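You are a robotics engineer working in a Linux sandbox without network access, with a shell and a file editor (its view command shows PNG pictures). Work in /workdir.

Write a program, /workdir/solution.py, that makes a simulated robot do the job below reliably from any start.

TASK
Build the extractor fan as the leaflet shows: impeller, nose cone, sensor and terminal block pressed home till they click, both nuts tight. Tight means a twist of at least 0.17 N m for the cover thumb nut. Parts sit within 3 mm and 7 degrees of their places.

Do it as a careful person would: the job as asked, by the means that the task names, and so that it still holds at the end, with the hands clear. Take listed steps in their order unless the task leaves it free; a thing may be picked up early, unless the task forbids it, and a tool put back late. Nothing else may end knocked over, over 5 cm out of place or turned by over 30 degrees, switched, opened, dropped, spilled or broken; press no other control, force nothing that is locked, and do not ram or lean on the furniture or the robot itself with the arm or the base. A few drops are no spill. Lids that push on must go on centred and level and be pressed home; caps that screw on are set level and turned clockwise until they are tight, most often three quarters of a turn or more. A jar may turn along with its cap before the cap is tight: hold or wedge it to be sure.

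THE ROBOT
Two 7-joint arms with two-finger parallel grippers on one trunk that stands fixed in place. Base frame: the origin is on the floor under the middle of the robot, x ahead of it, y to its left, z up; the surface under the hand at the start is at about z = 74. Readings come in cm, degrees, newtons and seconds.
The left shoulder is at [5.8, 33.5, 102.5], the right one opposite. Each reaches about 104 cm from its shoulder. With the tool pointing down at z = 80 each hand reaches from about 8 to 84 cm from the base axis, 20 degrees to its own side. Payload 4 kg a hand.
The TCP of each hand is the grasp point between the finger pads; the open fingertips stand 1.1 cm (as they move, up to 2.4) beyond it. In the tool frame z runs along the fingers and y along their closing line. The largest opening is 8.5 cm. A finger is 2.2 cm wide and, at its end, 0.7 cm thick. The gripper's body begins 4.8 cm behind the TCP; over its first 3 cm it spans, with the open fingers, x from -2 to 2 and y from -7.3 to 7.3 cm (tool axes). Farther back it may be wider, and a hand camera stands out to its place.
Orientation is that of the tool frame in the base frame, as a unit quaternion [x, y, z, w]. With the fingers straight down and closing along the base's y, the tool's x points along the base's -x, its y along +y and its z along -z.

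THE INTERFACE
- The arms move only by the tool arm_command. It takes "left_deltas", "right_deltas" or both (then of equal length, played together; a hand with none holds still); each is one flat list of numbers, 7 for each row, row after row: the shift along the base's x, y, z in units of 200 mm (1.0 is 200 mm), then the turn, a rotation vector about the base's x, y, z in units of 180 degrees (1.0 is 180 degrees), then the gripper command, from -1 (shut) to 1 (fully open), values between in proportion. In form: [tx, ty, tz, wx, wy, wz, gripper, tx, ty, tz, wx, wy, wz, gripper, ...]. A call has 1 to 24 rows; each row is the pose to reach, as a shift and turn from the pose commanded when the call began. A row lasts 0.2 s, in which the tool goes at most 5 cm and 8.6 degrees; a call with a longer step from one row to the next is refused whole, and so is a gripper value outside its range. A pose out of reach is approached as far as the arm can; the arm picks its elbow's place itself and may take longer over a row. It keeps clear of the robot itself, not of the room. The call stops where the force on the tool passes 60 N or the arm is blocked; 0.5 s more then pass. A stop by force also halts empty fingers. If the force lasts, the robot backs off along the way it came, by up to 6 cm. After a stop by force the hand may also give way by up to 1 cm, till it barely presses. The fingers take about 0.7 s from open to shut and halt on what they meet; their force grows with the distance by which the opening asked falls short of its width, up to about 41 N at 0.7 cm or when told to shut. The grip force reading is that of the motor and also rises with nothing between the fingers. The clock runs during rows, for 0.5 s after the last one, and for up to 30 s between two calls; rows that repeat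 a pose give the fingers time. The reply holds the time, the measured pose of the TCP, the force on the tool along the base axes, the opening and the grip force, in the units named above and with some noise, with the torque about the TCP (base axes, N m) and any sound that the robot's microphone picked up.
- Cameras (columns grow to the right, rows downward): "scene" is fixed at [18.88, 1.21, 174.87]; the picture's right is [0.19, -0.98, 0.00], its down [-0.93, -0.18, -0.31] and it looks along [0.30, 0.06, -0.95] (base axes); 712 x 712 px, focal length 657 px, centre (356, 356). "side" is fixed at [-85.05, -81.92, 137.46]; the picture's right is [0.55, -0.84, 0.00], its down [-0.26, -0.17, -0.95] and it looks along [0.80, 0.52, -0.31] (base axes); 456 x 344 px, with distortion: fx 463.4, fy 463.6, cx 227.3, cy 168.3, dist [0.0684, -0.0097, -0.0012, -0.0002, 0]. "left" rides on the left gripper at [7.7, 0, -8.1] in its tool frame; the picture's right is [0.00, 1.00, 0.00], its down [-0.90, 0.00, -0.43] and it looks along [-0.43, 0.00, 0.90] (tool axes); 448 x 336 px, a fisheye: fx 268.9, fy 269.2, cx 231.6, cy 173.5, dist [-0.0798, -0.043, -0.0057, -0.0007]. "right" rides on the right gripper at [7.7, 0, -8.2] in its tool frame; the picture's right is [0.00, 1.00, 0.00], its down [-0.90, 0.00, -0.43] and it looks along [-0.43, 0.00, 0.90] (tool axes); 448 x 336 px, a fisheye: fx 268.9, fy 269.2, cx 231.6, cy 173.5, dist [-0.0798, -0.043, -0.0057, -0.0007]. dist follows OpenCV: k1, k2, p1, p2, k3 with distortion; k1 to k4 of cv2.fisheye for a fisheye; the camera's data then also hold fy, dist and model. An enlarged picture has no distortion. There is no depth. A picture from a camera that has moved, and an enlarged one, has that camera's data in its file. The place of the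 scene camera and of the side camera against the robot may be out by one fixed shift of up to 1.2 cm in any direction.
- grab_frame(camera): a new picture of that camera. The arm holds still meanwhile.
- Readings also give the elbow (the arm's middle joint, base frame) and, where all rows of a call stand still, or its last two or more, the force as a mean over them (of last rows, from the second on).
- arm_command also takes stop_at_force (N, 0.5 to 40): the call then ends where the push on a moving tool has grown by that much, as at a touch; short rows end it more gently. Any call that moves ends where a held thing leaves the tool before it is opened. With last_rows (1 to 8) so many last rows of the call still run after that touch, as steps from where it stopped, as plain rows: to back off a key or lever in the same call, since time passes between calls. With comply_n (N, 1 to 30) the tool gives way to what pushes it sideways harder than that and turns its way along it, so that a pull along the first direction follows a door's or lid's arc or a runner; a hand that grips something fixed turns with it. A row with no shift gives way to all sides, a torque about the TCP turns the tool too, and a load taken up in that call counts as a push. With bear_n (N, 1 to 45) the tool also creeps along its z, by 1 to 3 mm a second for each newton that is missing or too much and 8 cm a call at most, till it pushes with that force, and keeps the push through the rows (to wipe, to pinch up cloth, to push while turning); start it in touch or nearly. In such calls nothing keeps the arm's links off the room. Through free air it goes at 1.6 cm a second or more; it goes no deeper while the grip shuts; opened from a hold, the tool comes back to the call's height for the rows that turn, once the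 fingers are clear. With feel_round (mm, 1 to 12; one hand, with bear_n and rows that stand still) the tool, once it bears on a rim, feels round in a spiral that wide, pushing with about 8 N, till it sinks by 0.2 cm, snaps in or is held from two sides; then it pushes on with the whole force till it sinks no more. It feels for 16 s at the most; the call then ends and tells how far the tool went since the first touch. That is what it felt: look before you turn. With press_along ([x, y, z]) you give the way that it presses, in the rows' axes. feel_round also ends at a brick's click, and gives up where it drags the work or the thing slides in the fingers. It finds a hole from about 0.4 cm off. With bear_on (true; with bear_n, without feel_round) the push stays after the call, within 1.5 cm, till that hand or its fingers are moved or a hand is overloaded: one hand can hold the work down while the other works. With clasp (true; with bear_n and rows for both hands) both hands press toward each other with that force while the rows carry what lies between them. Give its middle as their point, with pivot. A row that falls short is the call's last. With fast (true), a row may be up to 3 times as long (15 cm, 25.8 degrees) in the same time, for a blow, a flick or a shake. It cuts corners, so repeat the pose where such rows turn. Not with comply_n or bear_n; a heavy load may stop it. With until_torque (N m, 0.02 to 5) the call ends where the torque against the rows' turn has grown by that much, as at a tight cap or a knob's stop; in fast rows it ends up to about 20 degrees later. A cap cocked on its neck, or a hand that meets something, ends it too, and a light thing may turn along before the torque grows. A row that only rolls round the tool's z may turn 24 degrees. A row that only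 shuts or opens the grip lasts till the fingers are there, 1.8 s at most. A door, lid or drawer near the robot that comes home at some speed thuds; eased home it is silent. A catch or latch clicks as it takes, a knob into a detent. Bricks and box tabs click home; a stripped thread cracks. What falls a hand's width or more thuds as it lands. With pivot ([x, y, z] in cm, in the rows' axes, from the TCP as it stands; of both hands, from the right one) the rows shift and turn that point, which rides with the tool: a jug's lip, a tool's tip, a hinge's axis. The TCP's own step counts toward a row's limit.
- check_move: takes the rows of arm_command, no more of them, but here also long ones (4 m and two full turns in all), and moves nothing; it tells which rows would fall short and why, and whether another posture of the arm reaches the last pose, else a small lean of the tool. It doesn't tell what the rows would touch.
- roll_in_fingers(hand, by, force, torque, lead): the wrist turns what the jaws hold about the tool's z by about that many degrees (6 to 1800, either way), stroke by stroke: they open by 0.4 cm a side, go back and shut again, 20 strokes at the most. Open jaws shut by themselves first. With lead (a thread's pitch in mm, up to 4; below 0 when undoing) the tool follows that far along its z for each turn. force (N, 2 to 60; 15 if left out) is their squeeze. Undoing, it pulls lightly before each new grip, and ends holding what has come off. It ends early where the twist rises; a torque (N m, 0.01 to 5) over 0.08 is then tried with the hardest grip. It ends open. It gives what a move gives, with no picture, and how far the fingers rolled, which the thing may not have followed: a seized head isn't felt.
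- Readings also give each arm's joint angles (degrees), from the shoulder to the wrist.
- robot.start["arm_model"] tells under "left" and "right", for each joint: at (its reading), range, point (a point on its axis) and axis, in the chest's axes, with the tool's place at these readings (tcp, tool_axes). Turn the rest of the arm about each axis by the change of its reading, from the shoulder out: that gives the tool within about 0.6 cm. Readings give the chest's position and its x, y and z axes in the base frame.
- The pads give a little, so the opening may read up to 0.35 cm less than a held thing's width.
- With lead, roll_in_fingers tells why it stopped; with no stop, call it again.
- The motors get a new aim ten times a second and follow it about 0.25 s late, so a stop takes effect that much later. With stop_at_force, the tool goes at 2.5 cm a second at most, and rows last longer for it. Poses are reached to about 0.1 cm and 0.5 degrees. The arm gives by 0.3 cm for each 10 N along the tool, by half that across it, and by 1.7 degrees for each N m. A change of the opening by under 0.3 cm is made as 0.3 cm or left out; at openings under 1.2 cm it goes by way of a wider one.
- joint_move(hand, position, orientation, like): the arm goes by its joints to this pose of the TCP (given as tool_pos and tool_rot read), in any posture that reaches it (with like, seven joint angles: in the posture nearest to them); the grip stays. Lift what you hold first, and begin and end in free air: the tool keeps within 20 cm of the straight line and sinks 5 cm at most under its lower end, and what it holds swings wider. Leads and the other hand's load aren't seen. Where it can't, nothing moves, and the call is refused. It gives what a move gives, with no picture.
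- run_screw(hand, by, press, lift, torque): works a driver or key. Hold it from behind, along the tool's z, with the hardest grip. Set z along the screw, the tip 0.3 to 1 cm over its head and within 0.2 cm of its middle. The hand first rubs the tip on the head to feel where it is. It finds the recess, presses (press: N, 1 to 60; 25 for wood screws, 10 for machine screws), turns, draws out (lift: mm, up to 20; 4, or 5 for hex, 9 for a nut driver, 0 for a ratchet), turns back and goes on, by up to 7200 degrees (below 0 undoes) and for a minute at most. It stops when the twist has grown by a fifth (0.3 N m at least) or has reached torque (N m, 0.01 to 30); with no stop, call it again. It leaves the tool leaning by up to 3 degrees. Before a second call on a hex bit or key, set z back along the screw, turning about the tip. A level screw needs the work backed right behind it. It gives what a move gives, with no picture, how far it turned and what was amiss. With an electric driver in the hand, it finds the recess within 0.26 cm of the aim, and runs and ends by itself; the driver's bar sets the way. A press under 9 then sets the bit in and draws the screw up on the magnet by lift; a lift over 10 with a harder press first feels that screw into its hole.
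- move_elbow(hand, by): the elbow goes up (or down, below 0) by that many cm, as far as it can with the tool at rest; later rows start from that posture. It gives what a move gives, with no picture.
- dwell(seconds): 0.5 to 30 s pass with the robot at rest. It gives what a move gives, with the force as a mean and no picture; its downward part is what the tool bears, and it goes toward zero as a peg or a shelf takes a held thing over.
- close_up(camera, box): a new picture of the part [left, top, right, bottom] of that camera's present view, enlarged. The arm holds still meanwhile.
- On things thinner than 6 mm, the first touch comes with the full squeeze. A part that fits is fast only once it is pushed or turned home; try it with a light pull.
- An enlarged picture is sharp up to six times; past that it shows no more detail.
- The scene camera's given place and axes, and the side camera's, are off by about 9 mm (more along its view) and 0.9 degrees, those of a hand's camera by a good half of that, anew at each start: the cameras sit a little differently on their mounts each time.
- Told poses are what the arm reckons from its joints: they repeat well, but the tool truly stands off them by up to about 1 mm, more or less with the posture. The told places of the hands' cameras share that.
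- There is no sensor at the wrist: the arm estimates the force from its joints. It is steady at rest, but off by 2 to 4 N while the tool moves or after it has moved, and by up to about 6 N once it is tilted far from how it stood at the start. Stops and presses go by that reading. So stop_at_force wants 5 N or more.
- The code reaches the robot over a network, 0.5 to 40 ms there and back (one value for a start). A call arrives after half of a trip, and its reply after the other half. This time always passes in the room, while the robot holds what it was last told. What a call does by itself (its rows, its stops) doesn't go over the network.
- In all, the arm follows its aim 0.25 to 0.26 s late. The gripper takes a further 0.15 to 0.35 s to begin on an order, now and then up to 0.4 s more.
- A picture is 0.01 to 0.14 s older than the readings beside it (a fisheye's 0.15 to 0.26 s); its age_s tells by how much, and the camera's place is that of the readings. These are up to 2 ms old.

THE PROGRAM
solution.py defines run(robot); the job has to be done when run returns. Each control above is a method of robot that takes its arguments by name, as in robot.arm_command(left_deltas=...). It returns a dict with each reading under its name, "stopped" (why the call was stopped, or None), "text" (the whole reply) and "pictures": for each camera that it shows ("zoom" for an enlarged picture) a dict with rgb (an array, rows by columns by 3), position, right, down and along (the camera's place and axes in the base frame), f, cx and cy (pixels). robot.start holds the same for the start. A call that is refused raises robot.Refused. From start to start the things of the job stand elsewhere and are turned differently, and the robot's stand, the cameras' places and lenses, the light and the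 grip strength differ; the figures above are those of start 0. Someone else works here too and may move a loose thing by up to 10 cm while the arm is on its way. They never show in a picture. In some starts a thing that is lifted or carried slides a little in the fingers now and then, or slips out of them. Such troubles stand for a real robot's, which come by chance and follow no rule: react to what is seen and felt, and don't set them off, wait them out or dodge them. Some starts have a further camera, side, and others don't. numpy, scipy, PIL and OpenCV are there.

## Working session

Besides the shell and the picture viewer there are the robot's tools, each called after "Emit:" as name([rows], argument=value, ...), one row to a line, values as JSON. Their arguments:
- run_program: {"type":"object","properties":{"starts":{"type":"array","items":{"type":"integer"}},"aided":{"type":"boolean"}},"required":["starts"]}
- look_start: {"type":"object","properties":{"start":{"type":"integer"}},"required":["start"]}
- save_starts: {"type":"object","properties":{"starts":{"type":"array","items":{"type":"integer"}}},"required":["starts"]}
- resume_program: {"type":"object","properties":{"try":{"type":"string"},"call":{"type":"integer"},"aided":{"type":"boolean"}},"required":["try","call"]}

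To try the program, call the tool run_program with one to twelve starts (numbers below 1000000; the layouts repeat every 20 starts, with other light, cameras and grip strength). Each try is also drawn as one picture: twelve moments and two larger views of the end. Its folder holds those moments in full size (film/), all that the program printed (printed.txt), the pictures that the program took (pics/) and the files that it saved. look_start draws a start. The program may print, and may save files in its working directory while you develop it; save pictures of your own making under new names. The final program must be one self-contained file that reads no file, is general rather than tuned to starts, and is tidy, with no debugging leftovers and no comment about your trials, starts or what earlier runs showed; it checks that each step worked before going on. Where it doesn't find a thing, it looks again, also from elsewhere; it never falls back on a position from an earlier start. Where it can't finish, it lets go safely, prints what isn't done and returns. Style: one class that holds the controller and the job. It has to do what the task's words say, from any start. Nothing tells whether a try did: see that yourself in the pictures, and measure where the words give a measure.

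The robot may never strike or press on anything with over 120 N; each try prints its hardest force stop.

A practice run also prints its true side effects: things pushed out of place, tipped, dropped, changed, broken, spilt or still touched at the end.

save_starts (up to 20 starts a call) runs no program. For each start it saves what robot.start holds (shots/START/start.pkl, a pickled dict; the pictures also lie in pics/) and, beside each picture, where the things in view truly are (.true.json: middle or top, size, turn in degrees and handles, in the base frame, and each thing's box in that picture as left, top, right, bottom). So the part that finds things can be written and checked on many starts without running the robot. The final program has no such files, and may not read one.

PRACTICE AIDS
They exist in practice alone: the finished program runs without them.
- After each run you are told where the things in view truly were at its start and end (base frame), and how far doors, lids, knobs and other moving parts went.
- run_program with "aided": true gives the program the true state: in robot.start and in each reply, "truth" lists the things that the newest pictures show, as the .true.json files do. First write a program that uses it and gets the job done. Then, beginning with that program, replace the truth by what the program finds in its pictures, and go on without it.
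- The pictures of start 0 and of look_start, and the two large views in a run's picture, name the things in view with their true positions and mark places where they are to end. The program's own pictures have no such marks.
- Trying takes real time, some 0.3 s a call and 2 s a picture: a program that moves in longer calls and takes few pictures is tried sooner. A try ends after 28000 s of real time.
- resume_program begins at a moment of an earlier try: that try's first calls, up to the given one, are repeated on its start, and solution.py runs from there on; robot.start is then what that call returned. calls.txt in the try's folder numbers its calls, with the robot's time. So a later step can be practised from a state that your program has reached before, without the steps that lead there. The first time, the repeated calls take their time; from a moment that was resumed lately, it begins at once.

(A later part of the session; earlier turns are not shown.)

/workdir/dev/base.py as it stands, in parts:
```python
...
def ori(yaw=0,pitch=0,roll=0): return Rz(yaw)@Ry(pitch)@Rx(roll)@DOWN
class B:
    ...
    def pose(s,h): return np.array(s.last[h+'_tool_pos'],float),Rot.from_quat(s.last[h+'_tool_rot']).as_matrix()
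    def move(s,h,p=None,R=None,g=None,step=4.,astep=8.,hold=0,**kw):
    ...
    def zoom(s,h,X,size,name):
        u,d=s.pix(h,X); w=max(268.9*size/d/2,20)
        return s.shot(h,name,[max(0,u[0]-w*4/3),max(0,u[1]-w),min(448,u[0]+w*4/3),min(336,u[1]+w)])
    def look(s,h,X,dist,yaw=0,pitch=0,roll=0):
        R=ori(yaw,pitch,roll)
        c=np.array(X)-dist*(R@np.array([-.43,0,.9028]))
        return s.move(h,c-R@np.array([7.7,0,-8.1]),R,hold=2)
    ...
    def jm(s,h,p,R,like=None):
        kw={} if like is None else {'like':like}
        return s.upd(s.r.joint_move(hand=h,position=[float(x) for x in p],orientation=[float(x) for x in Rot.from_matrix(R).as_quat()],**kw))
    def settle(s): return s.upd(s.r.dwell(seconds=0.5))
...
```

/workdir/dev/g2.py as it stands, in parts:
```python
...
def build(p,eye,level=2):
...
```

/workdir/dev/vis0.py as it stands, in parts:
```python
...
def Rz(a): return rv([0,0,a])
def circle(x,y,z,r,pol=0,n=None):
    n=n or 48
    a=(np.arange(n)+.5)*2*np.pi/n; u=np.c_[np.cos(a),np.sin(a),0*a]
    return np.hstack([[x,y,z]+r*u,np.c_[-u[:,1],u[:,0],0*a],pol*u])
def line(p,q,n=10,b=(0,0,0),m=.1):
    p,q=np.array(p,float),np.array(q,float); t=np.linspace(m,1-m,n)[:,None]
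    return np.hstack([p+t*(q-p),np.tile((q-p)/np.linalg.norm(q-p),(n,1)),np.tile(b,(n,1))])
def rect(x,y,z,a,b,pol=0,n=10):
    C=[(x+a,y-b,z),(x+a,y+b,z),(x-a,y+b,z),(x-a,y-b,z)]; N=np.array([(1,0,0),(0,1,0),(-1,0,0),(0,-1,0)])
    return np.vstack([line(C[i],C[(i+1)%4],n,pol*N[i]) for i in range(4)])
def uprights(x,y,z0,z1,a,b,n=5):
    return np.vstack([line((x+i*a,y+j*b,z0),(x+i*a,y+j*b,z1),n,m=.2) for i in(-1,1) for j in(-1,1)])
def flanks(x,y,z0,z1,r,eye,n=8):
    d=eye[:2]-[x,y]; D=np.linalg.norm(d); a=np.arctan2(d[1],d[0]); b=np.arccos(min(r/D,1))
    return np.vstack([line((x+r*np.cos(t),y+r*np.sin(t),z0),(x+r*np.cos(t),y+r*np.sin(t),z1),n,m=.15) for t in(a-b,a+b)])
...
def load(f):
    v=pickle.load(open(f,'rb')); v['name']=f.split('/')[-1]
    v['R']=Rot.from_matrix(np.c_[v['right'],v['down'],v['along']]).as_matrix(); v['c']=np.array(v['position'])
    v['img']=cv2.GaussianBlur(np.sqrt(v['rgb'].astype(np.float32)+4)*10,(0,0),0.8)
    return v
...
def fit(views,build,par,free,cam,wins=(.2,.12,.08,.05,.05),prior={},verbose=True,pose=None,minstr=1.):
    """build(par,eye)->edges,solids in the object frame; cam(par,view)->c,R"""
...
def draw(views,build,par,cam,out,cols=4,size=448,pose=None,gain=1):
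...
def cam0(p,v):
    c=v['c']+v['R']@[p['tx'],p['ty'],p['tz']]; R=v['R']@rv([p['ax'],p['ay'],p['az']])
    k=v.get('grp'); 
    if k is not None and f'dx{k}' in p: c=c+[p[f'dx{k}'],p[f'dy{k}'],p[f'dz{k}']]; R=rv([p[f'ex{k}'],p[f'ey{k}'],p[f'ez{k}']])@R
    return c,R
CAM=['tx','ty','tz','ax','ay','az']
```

View /workdir/v.png

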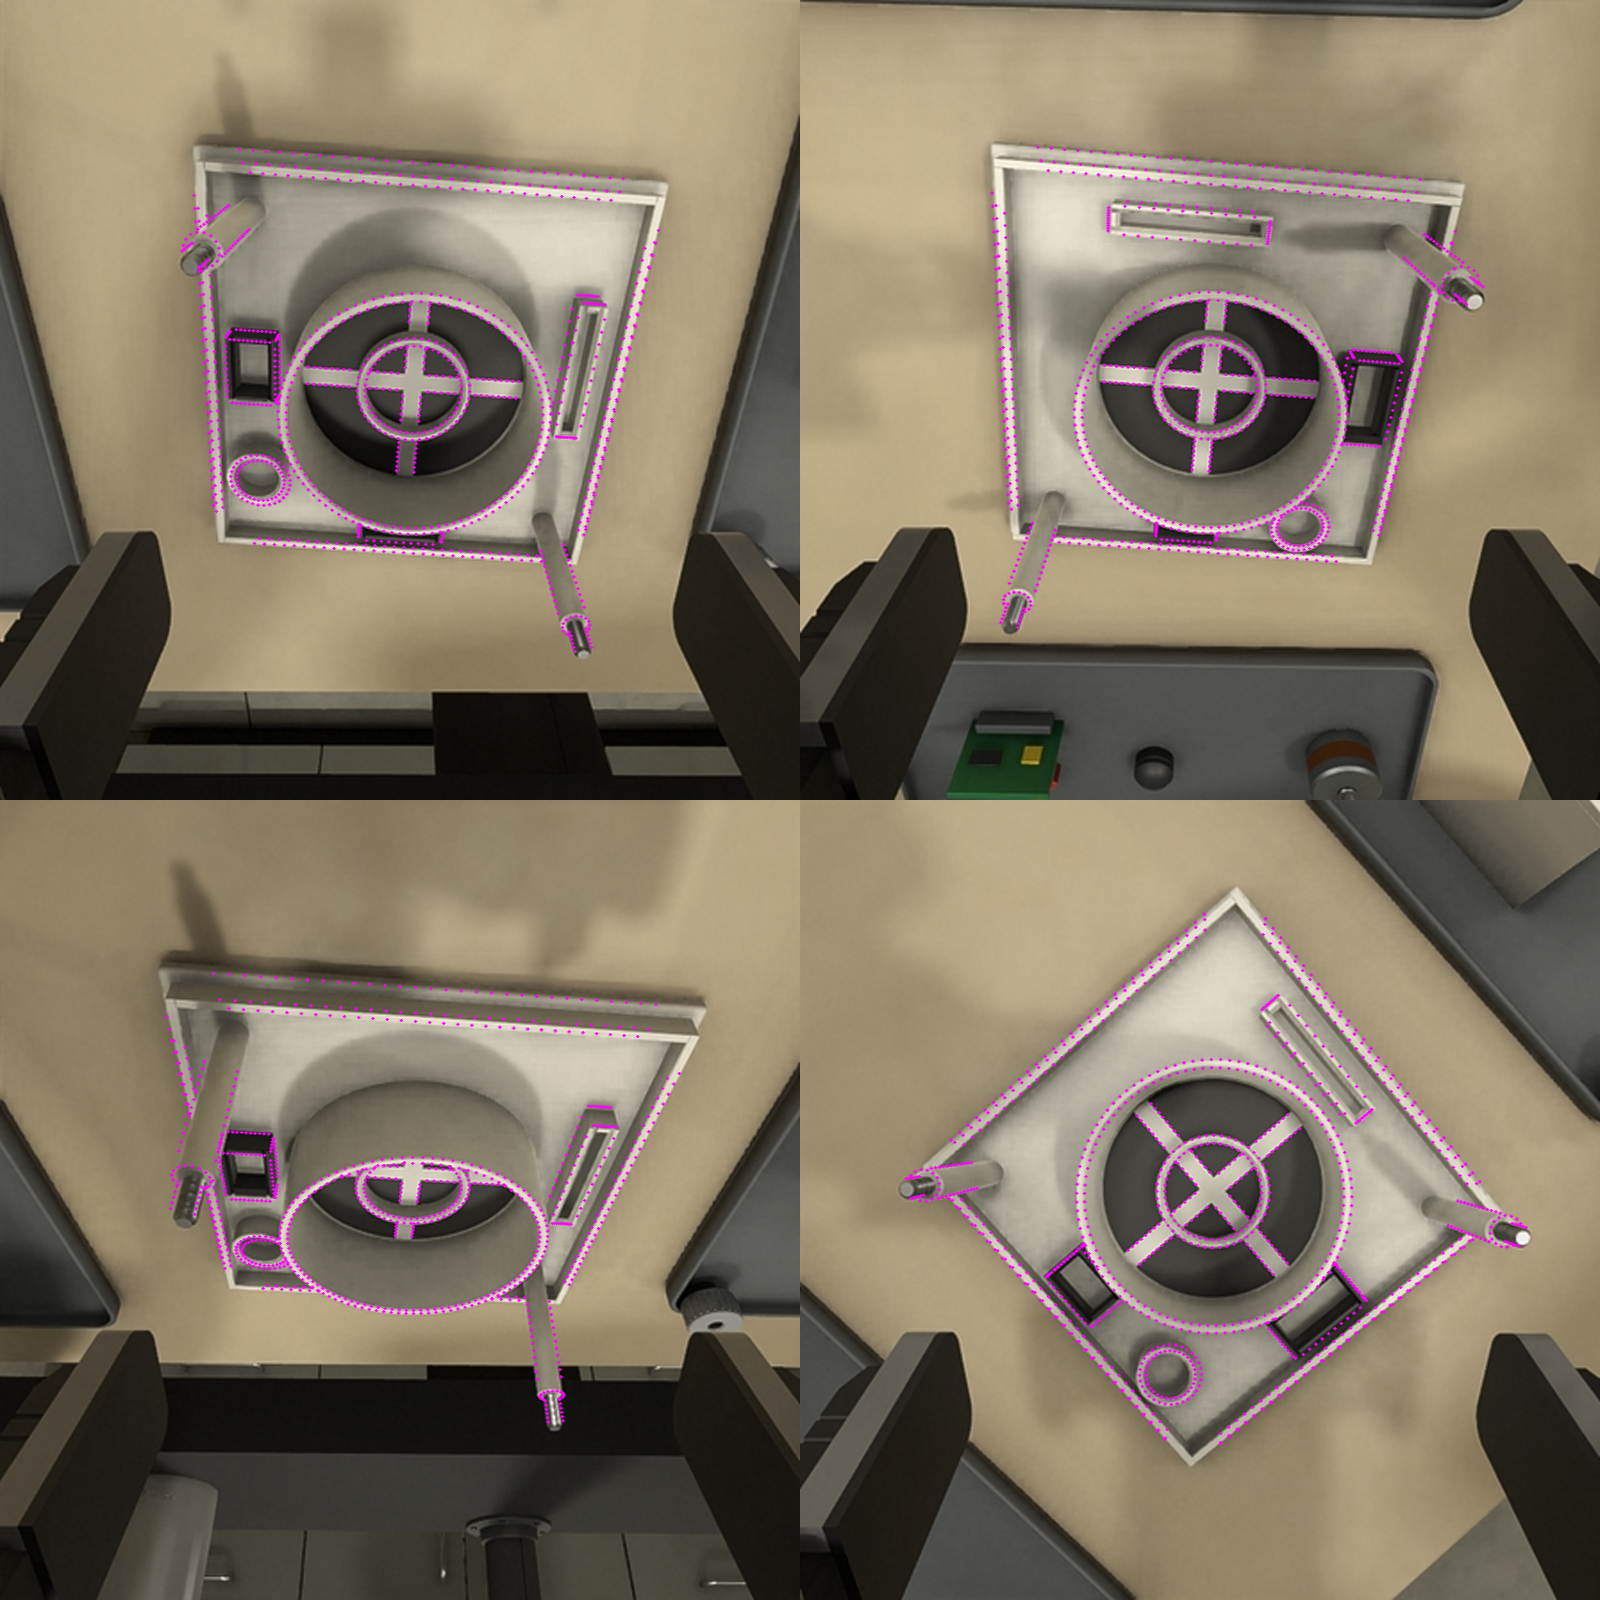

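```bash
cd /workdir/dev; cat > g3.py <<'E'
from g2 import *
p=pickle.load(open('p1.pkl','rb'))
d=p['z']-74; p['z']=74
for k in 'zf zd zs zc zr zcap zsen zter zb zp'.split(): p[k]+=d
p.update(zr=1.3,ro=8.1,ri=7.8,ccx=-6.2,ccy=-4.5,tty=-6.3)
for i,v in enumerate(V): v['grp']=i
geo=[k for k in G if k not in('zc',)]
pr={k:(p[k],.3) for k in geo}
p,_,_=fit(V,build,p,['x','y','yaw']+geo+CAM,cam0,(.25,.2,.15,.1,.1),pr)
for i in range(9):
    for k in 'dx dy dz ex ey ez'.split(): p[f'{k}{i}']=0.; pr[f'{k}{i}']=(0,.02 if k[0]=='d' else .05)
W=list(V)
for i in range(9):
    for n in 'seat duct sen ter cap slot p1 p2'.split():
        v=load(f'../runs/006_start1/v{i}_{n}.pkl'); v['grp']=i; W.append(v)
per=[k for k in p if k[-1].isdigit()]
p,R,_=fit(W,build,p,['x','y','yaw']+geo+CAM+per,cam0,(.1,.06,.05),pr,verbose=False)
print({k:round(float(p[k]),3) for k in ['x','y','yaw','zc']+geo+CAM}, np.median(abs(np.concatenate(R))))
for i in range(9): print(i,np.round([p[f'{k}{i}'] for k in 'dx dy dz ex ey ez'.split()],3))
pickle.dump(p,open('p2.pkl','wb'))
draw([v for v in W if v['name'] in('v0_seat.pkl','v0_sen.pkl','v4_sen.pkl','v1_ter.pkl','v2_ter.pkl','v0_cap.pkl','v0_slot.pkl','v5_slot.pkl','v4_p2.pkl')],build,p,cam0,'../v.png',3,600,gain=1.5)
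E
time python3 g3.py
```

```text
[62.48 11.02 99.9 ] [54.72, 11.03, 91.76] [1.0, -0.002, -0.002, -0.001] [-0.4335  0.0024 -0.9012] 0.246
[50.89 -0.55 99.93] [50.84, 7.09, 91.74] [0.708, -0.706, 0.002, -0.001] [ 0.0012  0.4278 -0.9039] 0.229
[40.72  5.26 99.99] [47.35, 9.06, 91.78] [-0.258, 0.966, 0.0, 0.0] [ 0.3724  0.2144 -0.9029] 0.254
[50.86 22.61 99.95] [50.83, 14.84, 91.79] [0.708, 0.706, 0.001, 0.002] [ 0.0021 -0.4334 -0.9012] 0.244
[71.61 11.16 92.87] [61.17, 11.1, 88.66] [0.977, 0.001, -0.214, -0.001] [-0.7686 -0.0009 -0.6397] 0.243
[50.94 -9.82 92.72] [50.86, 0.56, 88.56] [0.691, -0.689, -0.154, -0.153] [-0.004   0.7717 -0.6359] 0.246
[50.88 31.87 92.75] [50.81, 21.42, 88.61] [0.69, 0.69, -0.153, 0.153] [-3.000e-04 -7.726e-01 -6.350e-01] 0.24
[ 52.59   9.22 102.46] [49.41, 12.35, 92.12] [0.91, -0.378, 0.16, 0.066] [-0.0672  0.0683 -0.9954] 0.229
[ 68.06  11.02 111.72] [60.3, 11.01, 103.51] [1.0, -0.001, 0.002, 0.001] [-0.4276 -0.0016 -0.9039] 0.239
n 8341 med|r| mm 0.139 {'x': 50.855, 'y': 11.016, 'yaw': -94.511, 'zf': 0.45, 'Ro': 4.899, 'Ri': 4.615, 'zd': 4.213, 'so': 2.253, 'si': 1.928, 'zs': 1.383, 'cw': 0.376, 'ro': 8.141, 'ri': 7.838, 'zr': 1.432, 'ccx': -6.318, 'ccy': -4.532, 'co': 1.241, 'ci': 0.943, 'zcap': 1.564, 'sx': -6.412, 'sy': 0.498, 'sa': 0.923, 'sb': 1.331, 'zsen': 1.465, 'ttx': -0.009, 'tty': -6.325, 'ta': 1.799, 'tb': 0.865, 'zter': 1.565, 'bx': 6.431, 'by': 1.198, 'ba': 0.553, 'bb': 2.859, 'zb': 1.555, 'px': 6.424, 'pr': 0.49, 'zp': 6.851, 'ux': 0.003, 'uy': -0.005, 'sr': 0.295, 'tx': -0.309, 'ty': -0.023, 'tz': 0.614, 'ax': -0.627, 'ay': -0.5, 'az': -0.026}
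{'x': 50.858, 'y': 11.041, 'yaw': -94.571, 'zc': 0.585, 'zf': 0.541, 'Ro': 4.914, 'Ri': 4.618, 'zd': 4.207, 'so': 2.267, 'si': 1.947, 'zs': 1.351, 'cw': 0.374, 'ro': 8.155, 'ri': 7.861, 'zr': 1.447, 'ccx': -6.346, 'ccy': -4.529, 'co': 1.239, 'ci': 0.945, 'zcap': 1.555, 'sx': -6.445, 'sy': 0.504, 'sa': 0.946, 'sb': 1.343, 'zsen': 1.542, 'ttx': -0.007, 'tty': -6.313, 'ta': 1.855, 'tb': 0.873, 'zter': 1.537, 'bx': 6.441, 'by': 1.206, 'ba': 0.542, 'bb': 2.857, 'zb': 1.555, 'px': 6.44, 'pr': 0.501, 'zp': 6.909, 'ux': -0.002, 'uy': 0.001, 'sr': 0.299, 'tx': -0.293, 'ty': 0.005, 'tz': 0.531, 'ax': -0.579, 'ay': -0.548, 'az': 0.021} 0.009890322411317643
0 [-0.013  0.006  0.004  0.034 -0.052 -0.025]
1 [-0.01  -0.001 -0.002  0.087 -0.009 -0.009]
2 [ 0.034 -0.008  0.009  0.105  0.054 -0.004]
3 [ 0.017 -0.002 -0.014  0.05  -0.023 -0.018]
4 [ 0.002 -0.004 -0.005  0.067 -0.002  0.007]
5 [-0.001  0.005  0.003  0.071 -0.024  0.064]
6 [-0.007  0.002 -0.008  0.005 -0.002  0.024]
7 [-0.006 -0.007  0.003  0.03   0.026 -0.044]
8 [ 0.02   0.012  0.068  0.007 -0.006  0.009]
real	0m17.504s
user	0m17.767s
sys	0m0.570s
```

View /workdir/v.png

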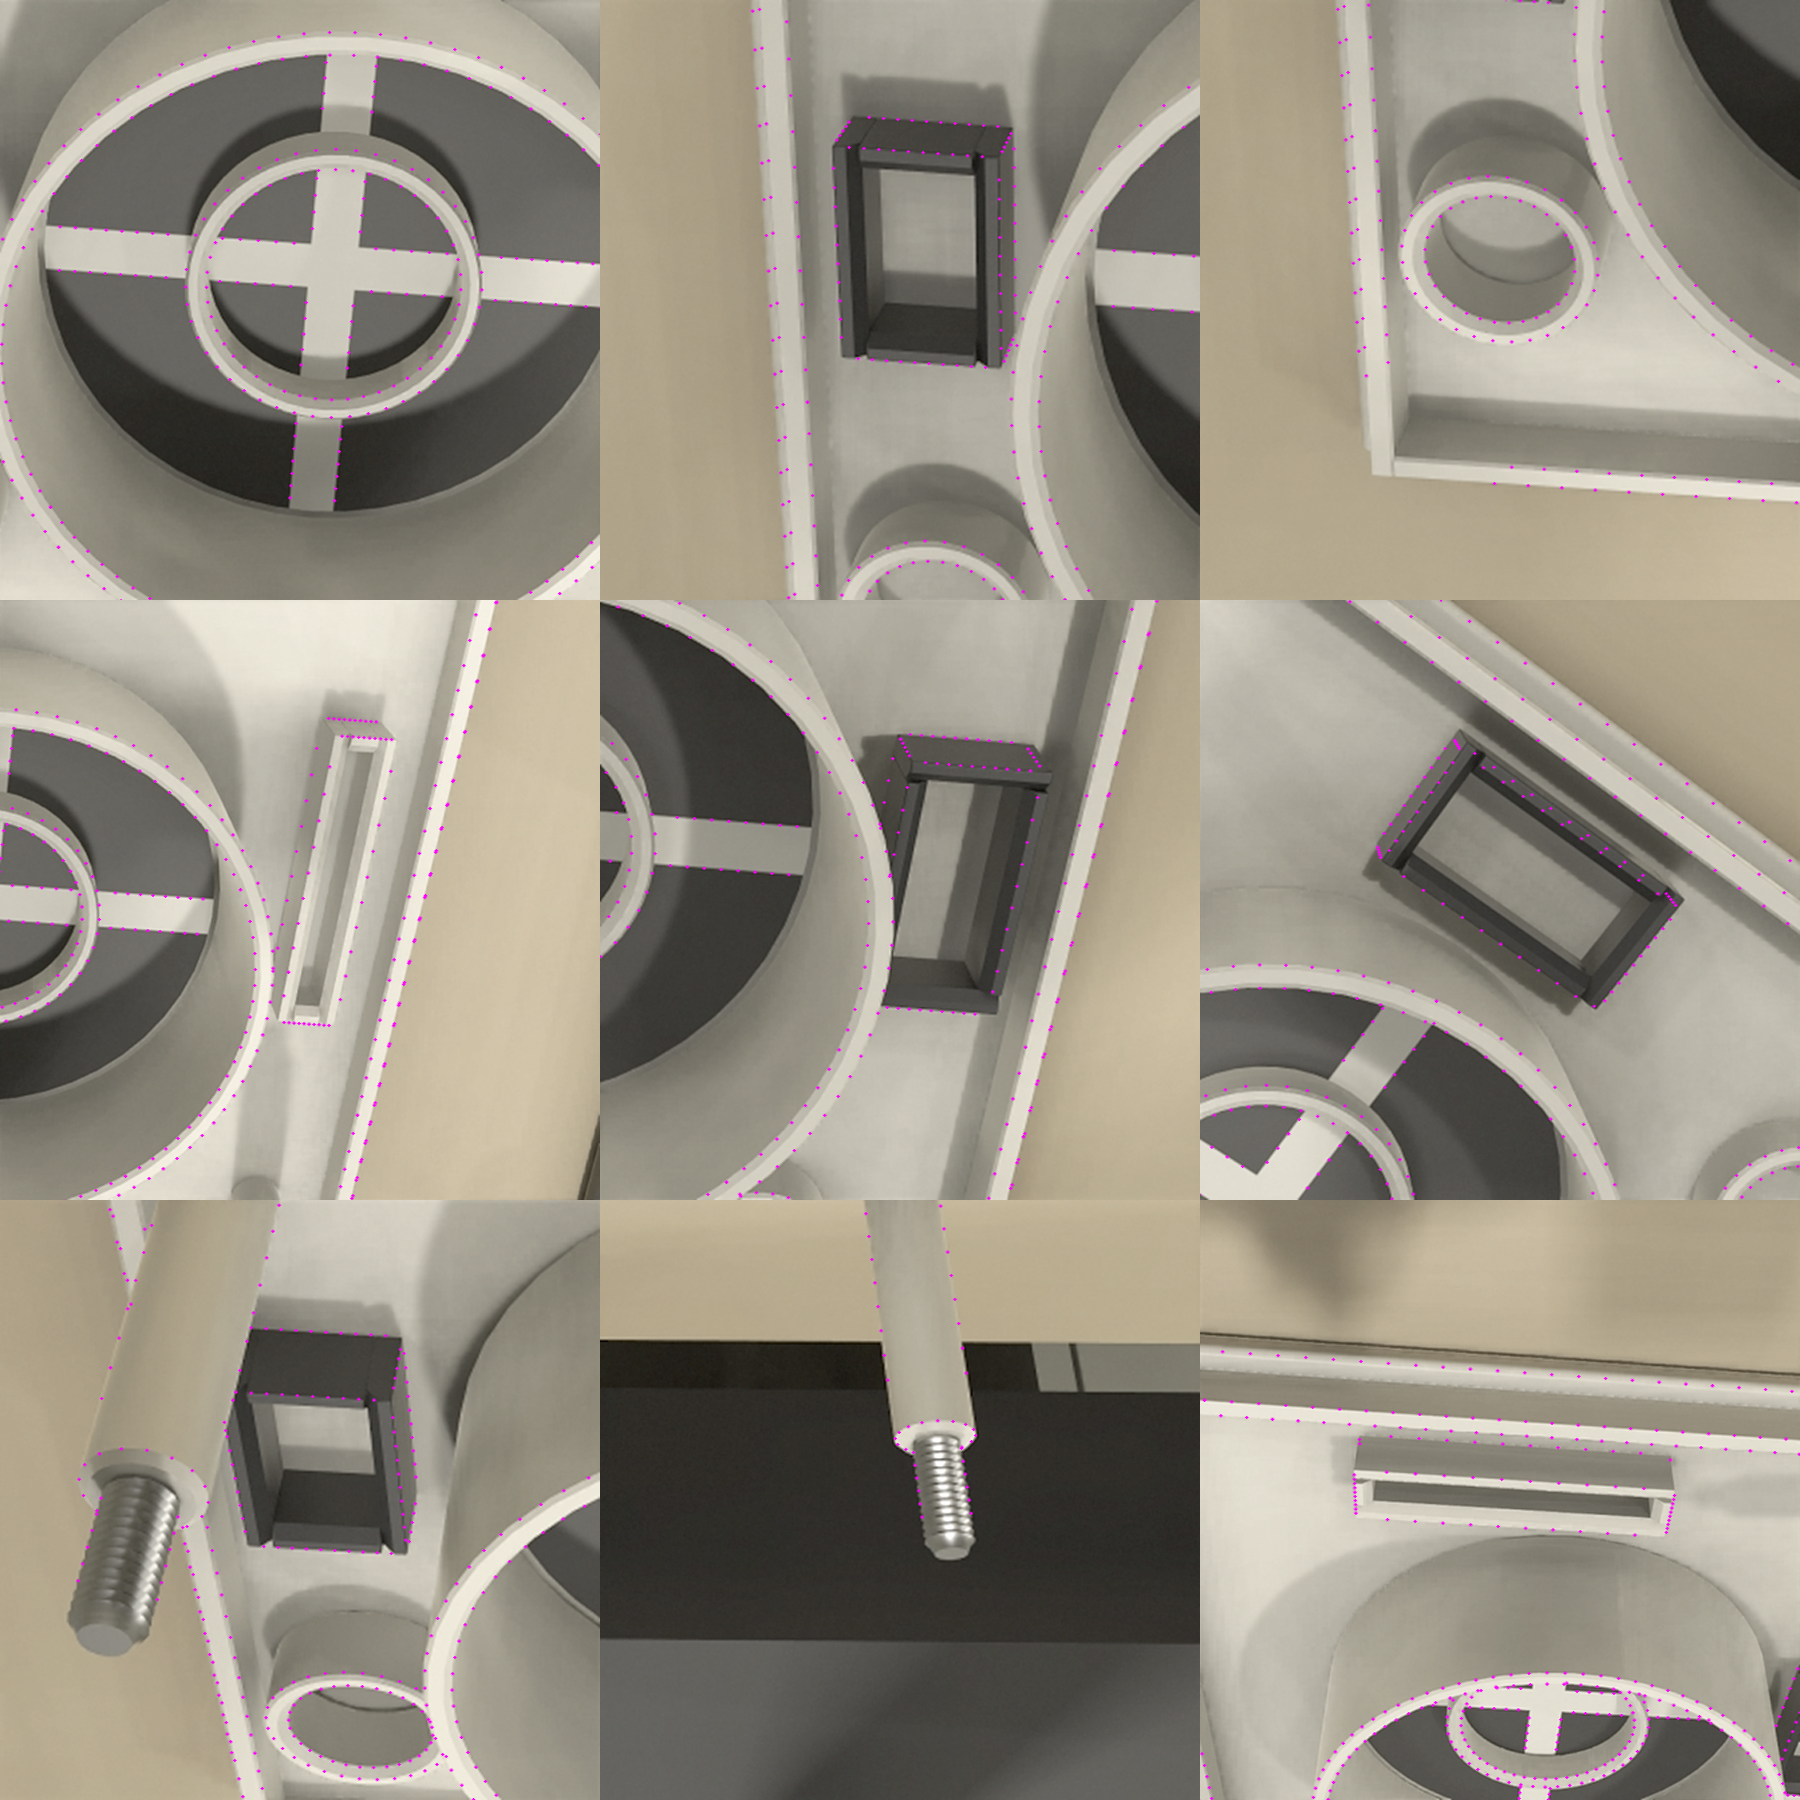

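```bash
cd /workdir/dev; sed -i '/^for v in V: print/d' g2.py; cat > g4.py <<'E'
import vis0
from g2 import *
p=pickle.load(open('p2.pkl','rb'))
for i,v in enumerate(V): v['grp']=i
p.update(px=6.4,sx=-6.4,sy=.5,bx=6.4,by=1.2,ccx=-6.3,ccy=-4.5,tty=-6.4,tb=.94,ta=1.84,ux=0,uy=0,ttx=0,hw=8.47,zf=.5,fs=1.)
fixed='px ux uy zf'.split()
geo=[k for k in G if k not in fixed]
pr={k:(p[k],.3) for k in geo}
for i in range(9):
    for k in 'dx dy dz ex ey ez'.split(): pr[f'{k}{i}']=(0,.01 if k[0]=='d' else .02)
W=list(V)
for i in range(9):
    for n in 'seat duct sen ter cap slot p1 p2'.split():
        v=load(f'../runs/006_start1/v{i}_{n}.pkl'); v['grp']=i; W.append(v)
per=[k for k in p if k[-1].isdigit()]
def b2(p,e):
    E,S=build(p,e); m=(abs(E[:,:2]).max(1)>8.49); E[m,:2]*=p['hw']/8.5; return E,S
for v in W: v['f0']=v['f']
def cam(p,v): v['f']=v['f0']*p['fs']; return cam0(p,v)
for extra in([],['fs']):
    p,R,_=fit(W,b2,p,['x','y','z','yaw','hw']+geo+CAM+per+extra,cam,(.08,.06,.05),pr,verbose=False)
    print({k:round(float(p[k]),3) for k in ['x','y','z','yaw','hw','fs']+geo+CAM}, np.median(abs(np.concatenate(R))))
    for i in range(9): print(i,np.round([p[f'{k}{i}'] for k in 'dx dy dz ex ey ez'.split()],3))
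    if not extra: pickle.dump(p,open('p3.pkl','wb'))
E
time python3 g4.py
```

```text
{'x': 50.863, 'y': 11.044, 'z': 74.065, 'yaw': -94.59, 'hw': 8.444, 'fs': 1.0, 'Ro': 4.884, 'Ri': 4.59, 'zd': 4.134, 'so': 2.254, 'si': 1.936, 'zs': 1.293, 'cw': 0.372, 'zc': 0.534, 'ro': 8.105, 'ri': 7.812, 'zr': 1.392, 'ccx': -6.305, 'ccy': -4.501, 'co': 1.229, 'ci': 0.94, 'zcap': 1.496, 'sx': -6.403, 'sy': 0.501, 'sa': 0.94, 'sb': 1.336, 'zsen': 1.485, 'ttx': -0.005, 'tty': -6.346, 'ta': 1.843, 'tb': 0.939, 'zter': 1.48, 'bx': 6.403, 'by': 1.199, 'ba': 0.538, 'bb': 2.84, 'zb': 1.498, 'pr': 0.499, 'zp': 6.819, 'sr': 0.298, 'tx': -0.287, 'ty': 0.007, 'tz': 0.689, 'ax': -0.578, 'ay': -0.56, 'az': 0.04} 0.009652760544296176
0 [-0.002  0.005  0.005  0.038 -0.037 -0.023]
1 [-0.004 -0.003 -0.002  0.098 -0.005 -0.005]
2 [ 0.036 -0.009  0.008  0.115  0.044 -0.005]
3 [ 0.019 -0.    -0.011  0.05  -0.029 -0.016]
4 [ 0.004 -0.005 -0.002  0.073 -0.001  0.008]
5 [ 0.003  0.008  0.007  0.073 -0.027  0.066]
6 [-0.     0.003 -0.004  0.006 -0.001  0.022]
7 [-0.004 -0.008  0.004  0.032  0.019 -0.044]
8 [-0.005  0.014 -0.007  0.003  0.004  0.015]
{'x': 50.862, 'y': 11.044, 'z': 74.065, 'yaw': -94.593, 'hw': 8.441, 'fs': 1.001, 'Ro': 4.883, 'Ri': 4.589, 'zd': 4.133, 'so': 2.254, 'si': 1.935, 'zs': 1.293, 'cw': 0.372, 'zc': 0.536, 'ro': 8.103, 'ri': 7.81, 'zr': 1.389, 'ccx': -6.303, 'ccy': -4.5, 'co': 1.229, 'ci': 0.939, 'zcap': 1.496, 'sx': -6.401, 'sy': 0.501, 'sa': 0.94, 'sb': 1.335, 'zsen': 1.485, 'ttx': -0.006, 'tty': -6.344, 'ta': 1.843, 'tb': 0.939, 'zter': 1.481, 'bx': 6.401, 'by': 1.199, 'ba': 0.538, 'bb': 2.839, 'zb': 1.498, 'pr': 0.499, 'zp': 6.817, 'sr': 0.298, 'tx': -0.285, 'ty': 0.005, 'tz': 0.66, 'ax': -0.585, 'ay': -0.56, 'az': 0.043} 0.009613811264759414
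0 [-0.005  0.004  0.004  0.042 -0.045 -0.025]
1 [-0.003 -0.001 -0.004  0.093 -0.002 -0.004]
2 [ 0.037 -0.009  0.007  0.113  0.05  -0.003]
3 [ 0.015 -0.001 -0.013  0.053 -0.034 -0.015]
4 [ 0.002 -0.007 -0.004  0.079 -0.002  0.004]
5 [ 0.002  0.009  0.003  0.074 -0.027  0.065]
6 [-0.001  0.003 -0.007  0.004 -0.001  0.019]
7 [-0.005 -0.006  0.002  0.028  0.016 -0.044]
8 [0.    0.015 0.003 0.004 0.001 0.015]
real	0m19.448s
user	0m20.396s
sys	0m0.209s
```

```bash
cd /workdir/dev; cat > g5.py <<'E'
from vis0 import *
import sys
p0=pickle.load(open('p3.pkl','rb')); C={k:p0[k] for k in CAM}; Z=74.46
def box(a,b,h,z0=0,x=0,y=0,n=10): return np.vstack([rect(x,y,h,a,b,0,n),rect(x,y,z0,a,b,0,n),uprights(x,y,z0,h,a,b)])
def motor(p,e):
    g=type('G',(),p)
    return np.vstack([circle(0,0,g.z1,g.R),circle(0,0,g.z2,g.R),circle(0,0,g.z3,g.R),circle(0,0,g.z4,g.r),circle(0,0,g.z0,g.R),flanks(0,0,0.1,g.z3,g.R,e,12),circle(0,0,g.z5,g.rc,0,16),flanks(0,0,g.z5,3.7,g.rs,e),circle(0,0,g.z6,g.rt,0,12)]),[('round',0,0,0,g.z3,g.R),('round',0,0,0,g.z4,g.r),('round',0,0,0,3.7,g.rs)]
def imp(p,e):
    g=type('G',(),p); E=[circle(0,0,g.zh,g.rh),flanks(0,0,1.4,g.zh,g.rh,e),circle(0,0,g.zb,g.rb,0,20),flanks(0,0,g.zh,g.zb,g.rb,e,4),circle(0,0,g.zh,g.rb,0,20)]
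    for k in range(7):
        Q=Rz(k*360/7); A=[Q@v for v in([1.6,-g.w1,g.b1],[g.L,-g.w1,g.b1],[g.L,g.w2,g.b2],[1.6,g.w2,g.b2])]
        E+=[line(A[i],A[i+1],8) for i in range(3)]
    return np.vstack(E),[('round',0,0,0,g.zh,g.rh),('round',0,0,0,g.zb,g.rb)]
def cone(p,e):
    g=type('G',(),p)
    return np.vstack([circle(0,0,g.z0,g.R),circle(0,0,g.z1,g.R),circle(0,0,g.z2,g.R),flanks(0,0,0,g.z2,g.R,e)]),[('round',0,0,0,g.z2,g.R),('round',0,0,0,1.5,.5)]
def cap(p,e):
    g=type('G',(),p)
    return np.vstack([circle(0,0,g.z0,g.R),circle(0,0,g.z1,g.R),circle(0,0,g.z2,g.r),flanks(0,0,0,g.z1,g.R,e,16)]),[('round',0,0,0,g.z1,g.R)]
def brick(p,e):
    g=type('G',(),p); return box(g.a,g.b,g.h),[('box',0,0,0,g.h,(g.a,g.b))]
def board(p,e):
    g=type('G',(),p); E=[box(g.a,g.b,g.h)]; S=[('box',0,0,0,g.h,(g.a,g.b))]
    for s in(-1,1):
        E+=[box(g.ha,g.hb,g.hh,0,s*g.hx)]; S+=[('box',s*g.hx,0,0,g.hh,(g.ha,g.hb))]
        E+=[box(.08,g.ca,g.cz1,g.cz0,s*(g.a+.08),s*g.cy,4),box(.08,g.ya,g.yz1,g.yz0,s*(g.a+.08),-s*g.yy,4)]
    return np.vstack(E),S
J={'motor':(motor,(43.3,33.7,0),dict(R=1.9,z0=.1,z1=.8,z2=1.7,z3=2.3,z4=2.45,r=1.72,z5=2.6,rc=.5,rs=.3,z6=3.8,rt=.22)),
'imp':(imp,(49.1,43.3,74),dict(zh=2.1,rh=1.3,zb=2.7,rb=.45,w1=.8,w2=.8,b1=.2,b2=1.2,L=4.2)),
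'cone':(cone,(53.6,34.5,0),dict(R=1.1,z0=.05,z1=.7,z2=1.0)),
'capac':(cap,(62.5,39.3,0),dict(R=.9,z0=.05,z1=3.65,z2=3.8,r=.75)),
'sensor':(brick,(60.9,35,-32),dict(a=1.7,b=1,h=1.2)),'term':(brick,(64.5,45.8,-9),dict(a=1.5,b=1.5,h=1.2)),
'board':(board,(61,31.6,-90),dict(a=.18,b=2.5,h=4.2,ha=.25,hb=2,hh=.9,hx=.5,ca=.8,cz0=1.9,cz1=2.7,cy=1.1,ya=.45,yz0=1.8,yz1=2.7,yy=1.2))}
out=[]
for n,(b,(x,y,yaw),g) in J.items():
    V=[load(f'../runs/006_start1/{n}{i}.pkl') for i in range(5)]
    p=dict(g,x=x+.05,y=y+.04,z=Z,yaw=yaw,**C); fy=['yaw'] if yaw else []
    print(n)
    if n=='imp':
        best=None
        for a in range(0,51,6):
          for sw in(0,1):
            q=dict(p,yaw=a,b1=[.2,1.2][sw],b2=[1.2,.2][sw]); q,R,_=fit(V,b,q,['yaw'],cam0,(.3,.2),verbose=False); s=(abs(np.concatenate(R))<.06).sum()
            if best is None or s>best[0]: best=(s,q)
        p=best[1]
    p,_,_=fit(V,b,p,['x','y']+fy+list(g),cam0,(.2,.15,.1,.08,.05,.05),{k:(p[k],.2) for k in g})
    draw([V[0],V[1],V[4]],b,p,cam0,f'_{n}.png',3,330,gain=1.6); out.append(cv2.imread(f'_{n}.png'))
out.append(0*out[0])
cv2.imwrite('../v.png',np.hstack([np.vstack(out[:4]),np.vstack(out[4:])]))
E
time python3 g5.py
```

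```text
motor
n 1054 med|r| mm 0.075 {'x': 43.407, 'y': 33.763, 'R': 1.906, 'z0': 0.141, 'z1': 0.786, 'z2': 1.676, 'z3': 2.242, 'z4': 2.389, 'r': 1.748, 'z5': 2.557, 'rc': 0.502, 'rs': 0.3, 'z6': 3.788, 'rt': 0.22}
imp
n 1172 med|r| mm 0.149 {'x': 49.154, 'y': 43.337, 'yaw': 21.797, 'zh': 2.01, 'rh': 1.394, 'zb': 2.627, 'rb': 0.503, 'w1': 0.814, 'w2': 0.865, 'b1': 0.204, 'b2': 1.04, 'L': 4.193}
cone
n 532 med|r| mm 0.087 {'x': 53.71, 'y': 34.617, 'R': 1.099, 'z0': -0.013, 'z1': 0.672, 'z2': 0.978}
capac
n 775 med|r| mm 0.141 {'x': 62.535, 'y': 39.344, 'R': 0.894, 'z0': -0.007, 'z1': 3.702, 'z2': 3.81, 'r': 0.762}
sensor
n 297 med|r| mm 0.098 {'x': 60.974, 'y': 35.071, 'yaw': -32.631, 'a': 1.669, 'b': 0.968, 'h': 1.176}
term
n 362 med|r| mm 0.166 {'x': 64.574, 'y': 45.838, 'yaw': -8.568, 'a': 1.488, 'b': 1.495, 'h': 1.158}
board
n 1339 med|r| mm 0.099 {'x': 61.08, 'y': 31.65, 'yaw': -90.396, 'a': 0.189, 'b': 2.495, 'h': 4.18, 'ha': 0.277, 'hb': 1.993, 'hh': 0.947, 'hx': 0.597, 'ca': 0.799, 'cz0': 2.015, 'cz1': 2.783, 'cy': 1.102, 'ya': 0.457, 'yz0': 1.723, 'yz1': 2.581, 'yy': 1.253}
real	0m3.607s
user	0m3.545s
sys	0m0.116s
```

View /workdir/v.png

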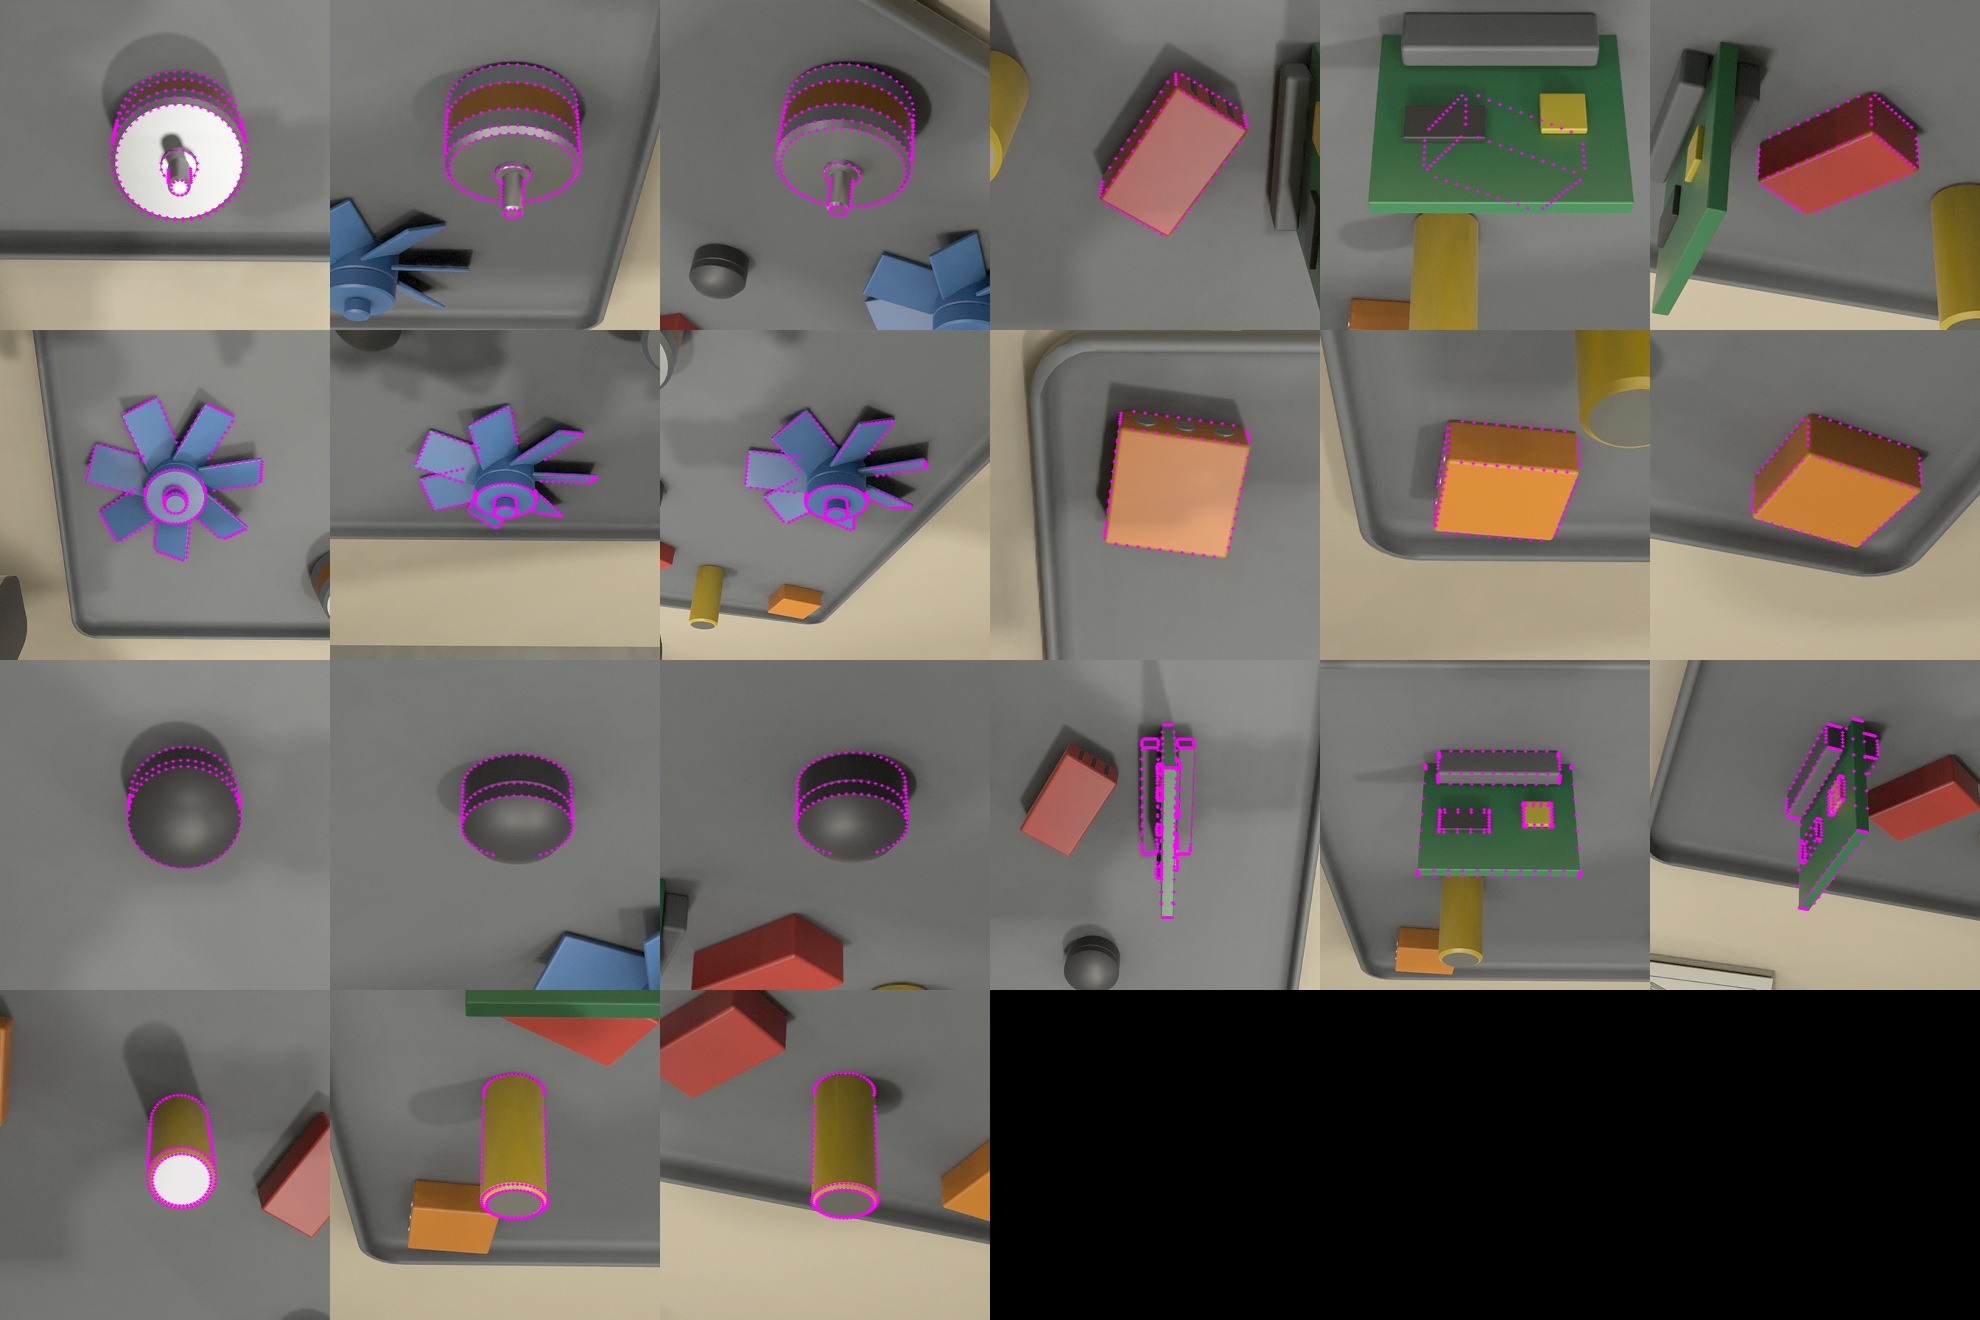

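```bash
cd /workdir/dev; cat > e3.py <<'E'
def run(robot):
    b=B(robot)
    P=np.array([50.8,11,75.5])
    def J(tag,h='right'): print(tag,b.last['time'],b.last[h+'_joint angles'],b.last[h+'_tool_pos'],b.last[h+'_opening'])
    b.jm('right',[45,-20,100],ori(200),[15,30,15,85,-10,70,0])
    b.jm('left',[50,40,105],ori(160),[-15,30,-15,85,10,70,0])
    for i,(yaw,pitch,dist) in enumerate([(180,0,30),(90,0,30),(270,0,30),(330,0,30),(270,-20,30),(225,20,30)]):
        b.look('right',P,dist,yaw,pitch); b.settle(); J(f'{yaw} {pitch}')
        b.zoom('right',P,20,f'r{i}_all')
    b.move('right',[50,-10,100],ori(180))
    X=np.array([58.5,-13.8,81.])
    for i,(yaw,pitch,dist) in enumerate([(180,0,30),(90,-20,30),(270,-20,30),(330,-20,30),(225,20,30)]):
        b.look('right',X,dist,yaw,pitch); b.settle(); J(f'{yaw} {pitch}')
        b.zoom('right',X,24,f'cover{i}'); b.zoom('right',X+[0,0,1],6,f'knob{i}'); b.zoom('right',X+[6.5,6.3,0],4,f'hole{i}')
    X=np.array([42.9,-12.6,75.5])
    for i,(yaw,pitch,dist) in enumerate([(270,0,25),(90,-20,27),(270,-30,27),(330,-35,27),(225,20,27)]):
        b.look('right',X,dist,yaw,pitch); b.settle(); J(f'{yaw} {pitch}')
        b.zoom('right',X,5,f'nut{i}')
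    b.move('right',[45,-30,100],ori(180))
    b.move('left',[50,18,100],ori(180))
    X=np.array([50,18,108.])
    b.look('right',X,45,90,-55); b.settle(); J('side')
    b.zoom('right',X,30,'g0')
    b.move('left',[50,18,100],ori(90),hold=3); b.settle(); b.zoom('right',X,30,'g1'); b.zoom('right',X-[0,0,5],16,'g2')
    for k,g in enumerate([0,-.5,-1]):
        b.move('left',g=g,hold=3); b.settle(); J(g,'left'); b.zoom('right',X-[0,0,5],16,f'g{3+k}')
    b.move('left',[68,25,90],ori(120),hold=3)
    for k,g in enumerate([-1,-.75,-.5,0,.5,1]):
        b.move('left',g=g,hold=3); b.settle(); J(g,'left')
        p,R=b.pose('left'); w=b.last['left_opening']
        for s in(-1,1): b.zoom('left',p+R@[0,s*w/2,1],5,f'f{k}_{s+1}')
E
cat base.py e3.py > ../solution.py
```

```text
(no output)
```

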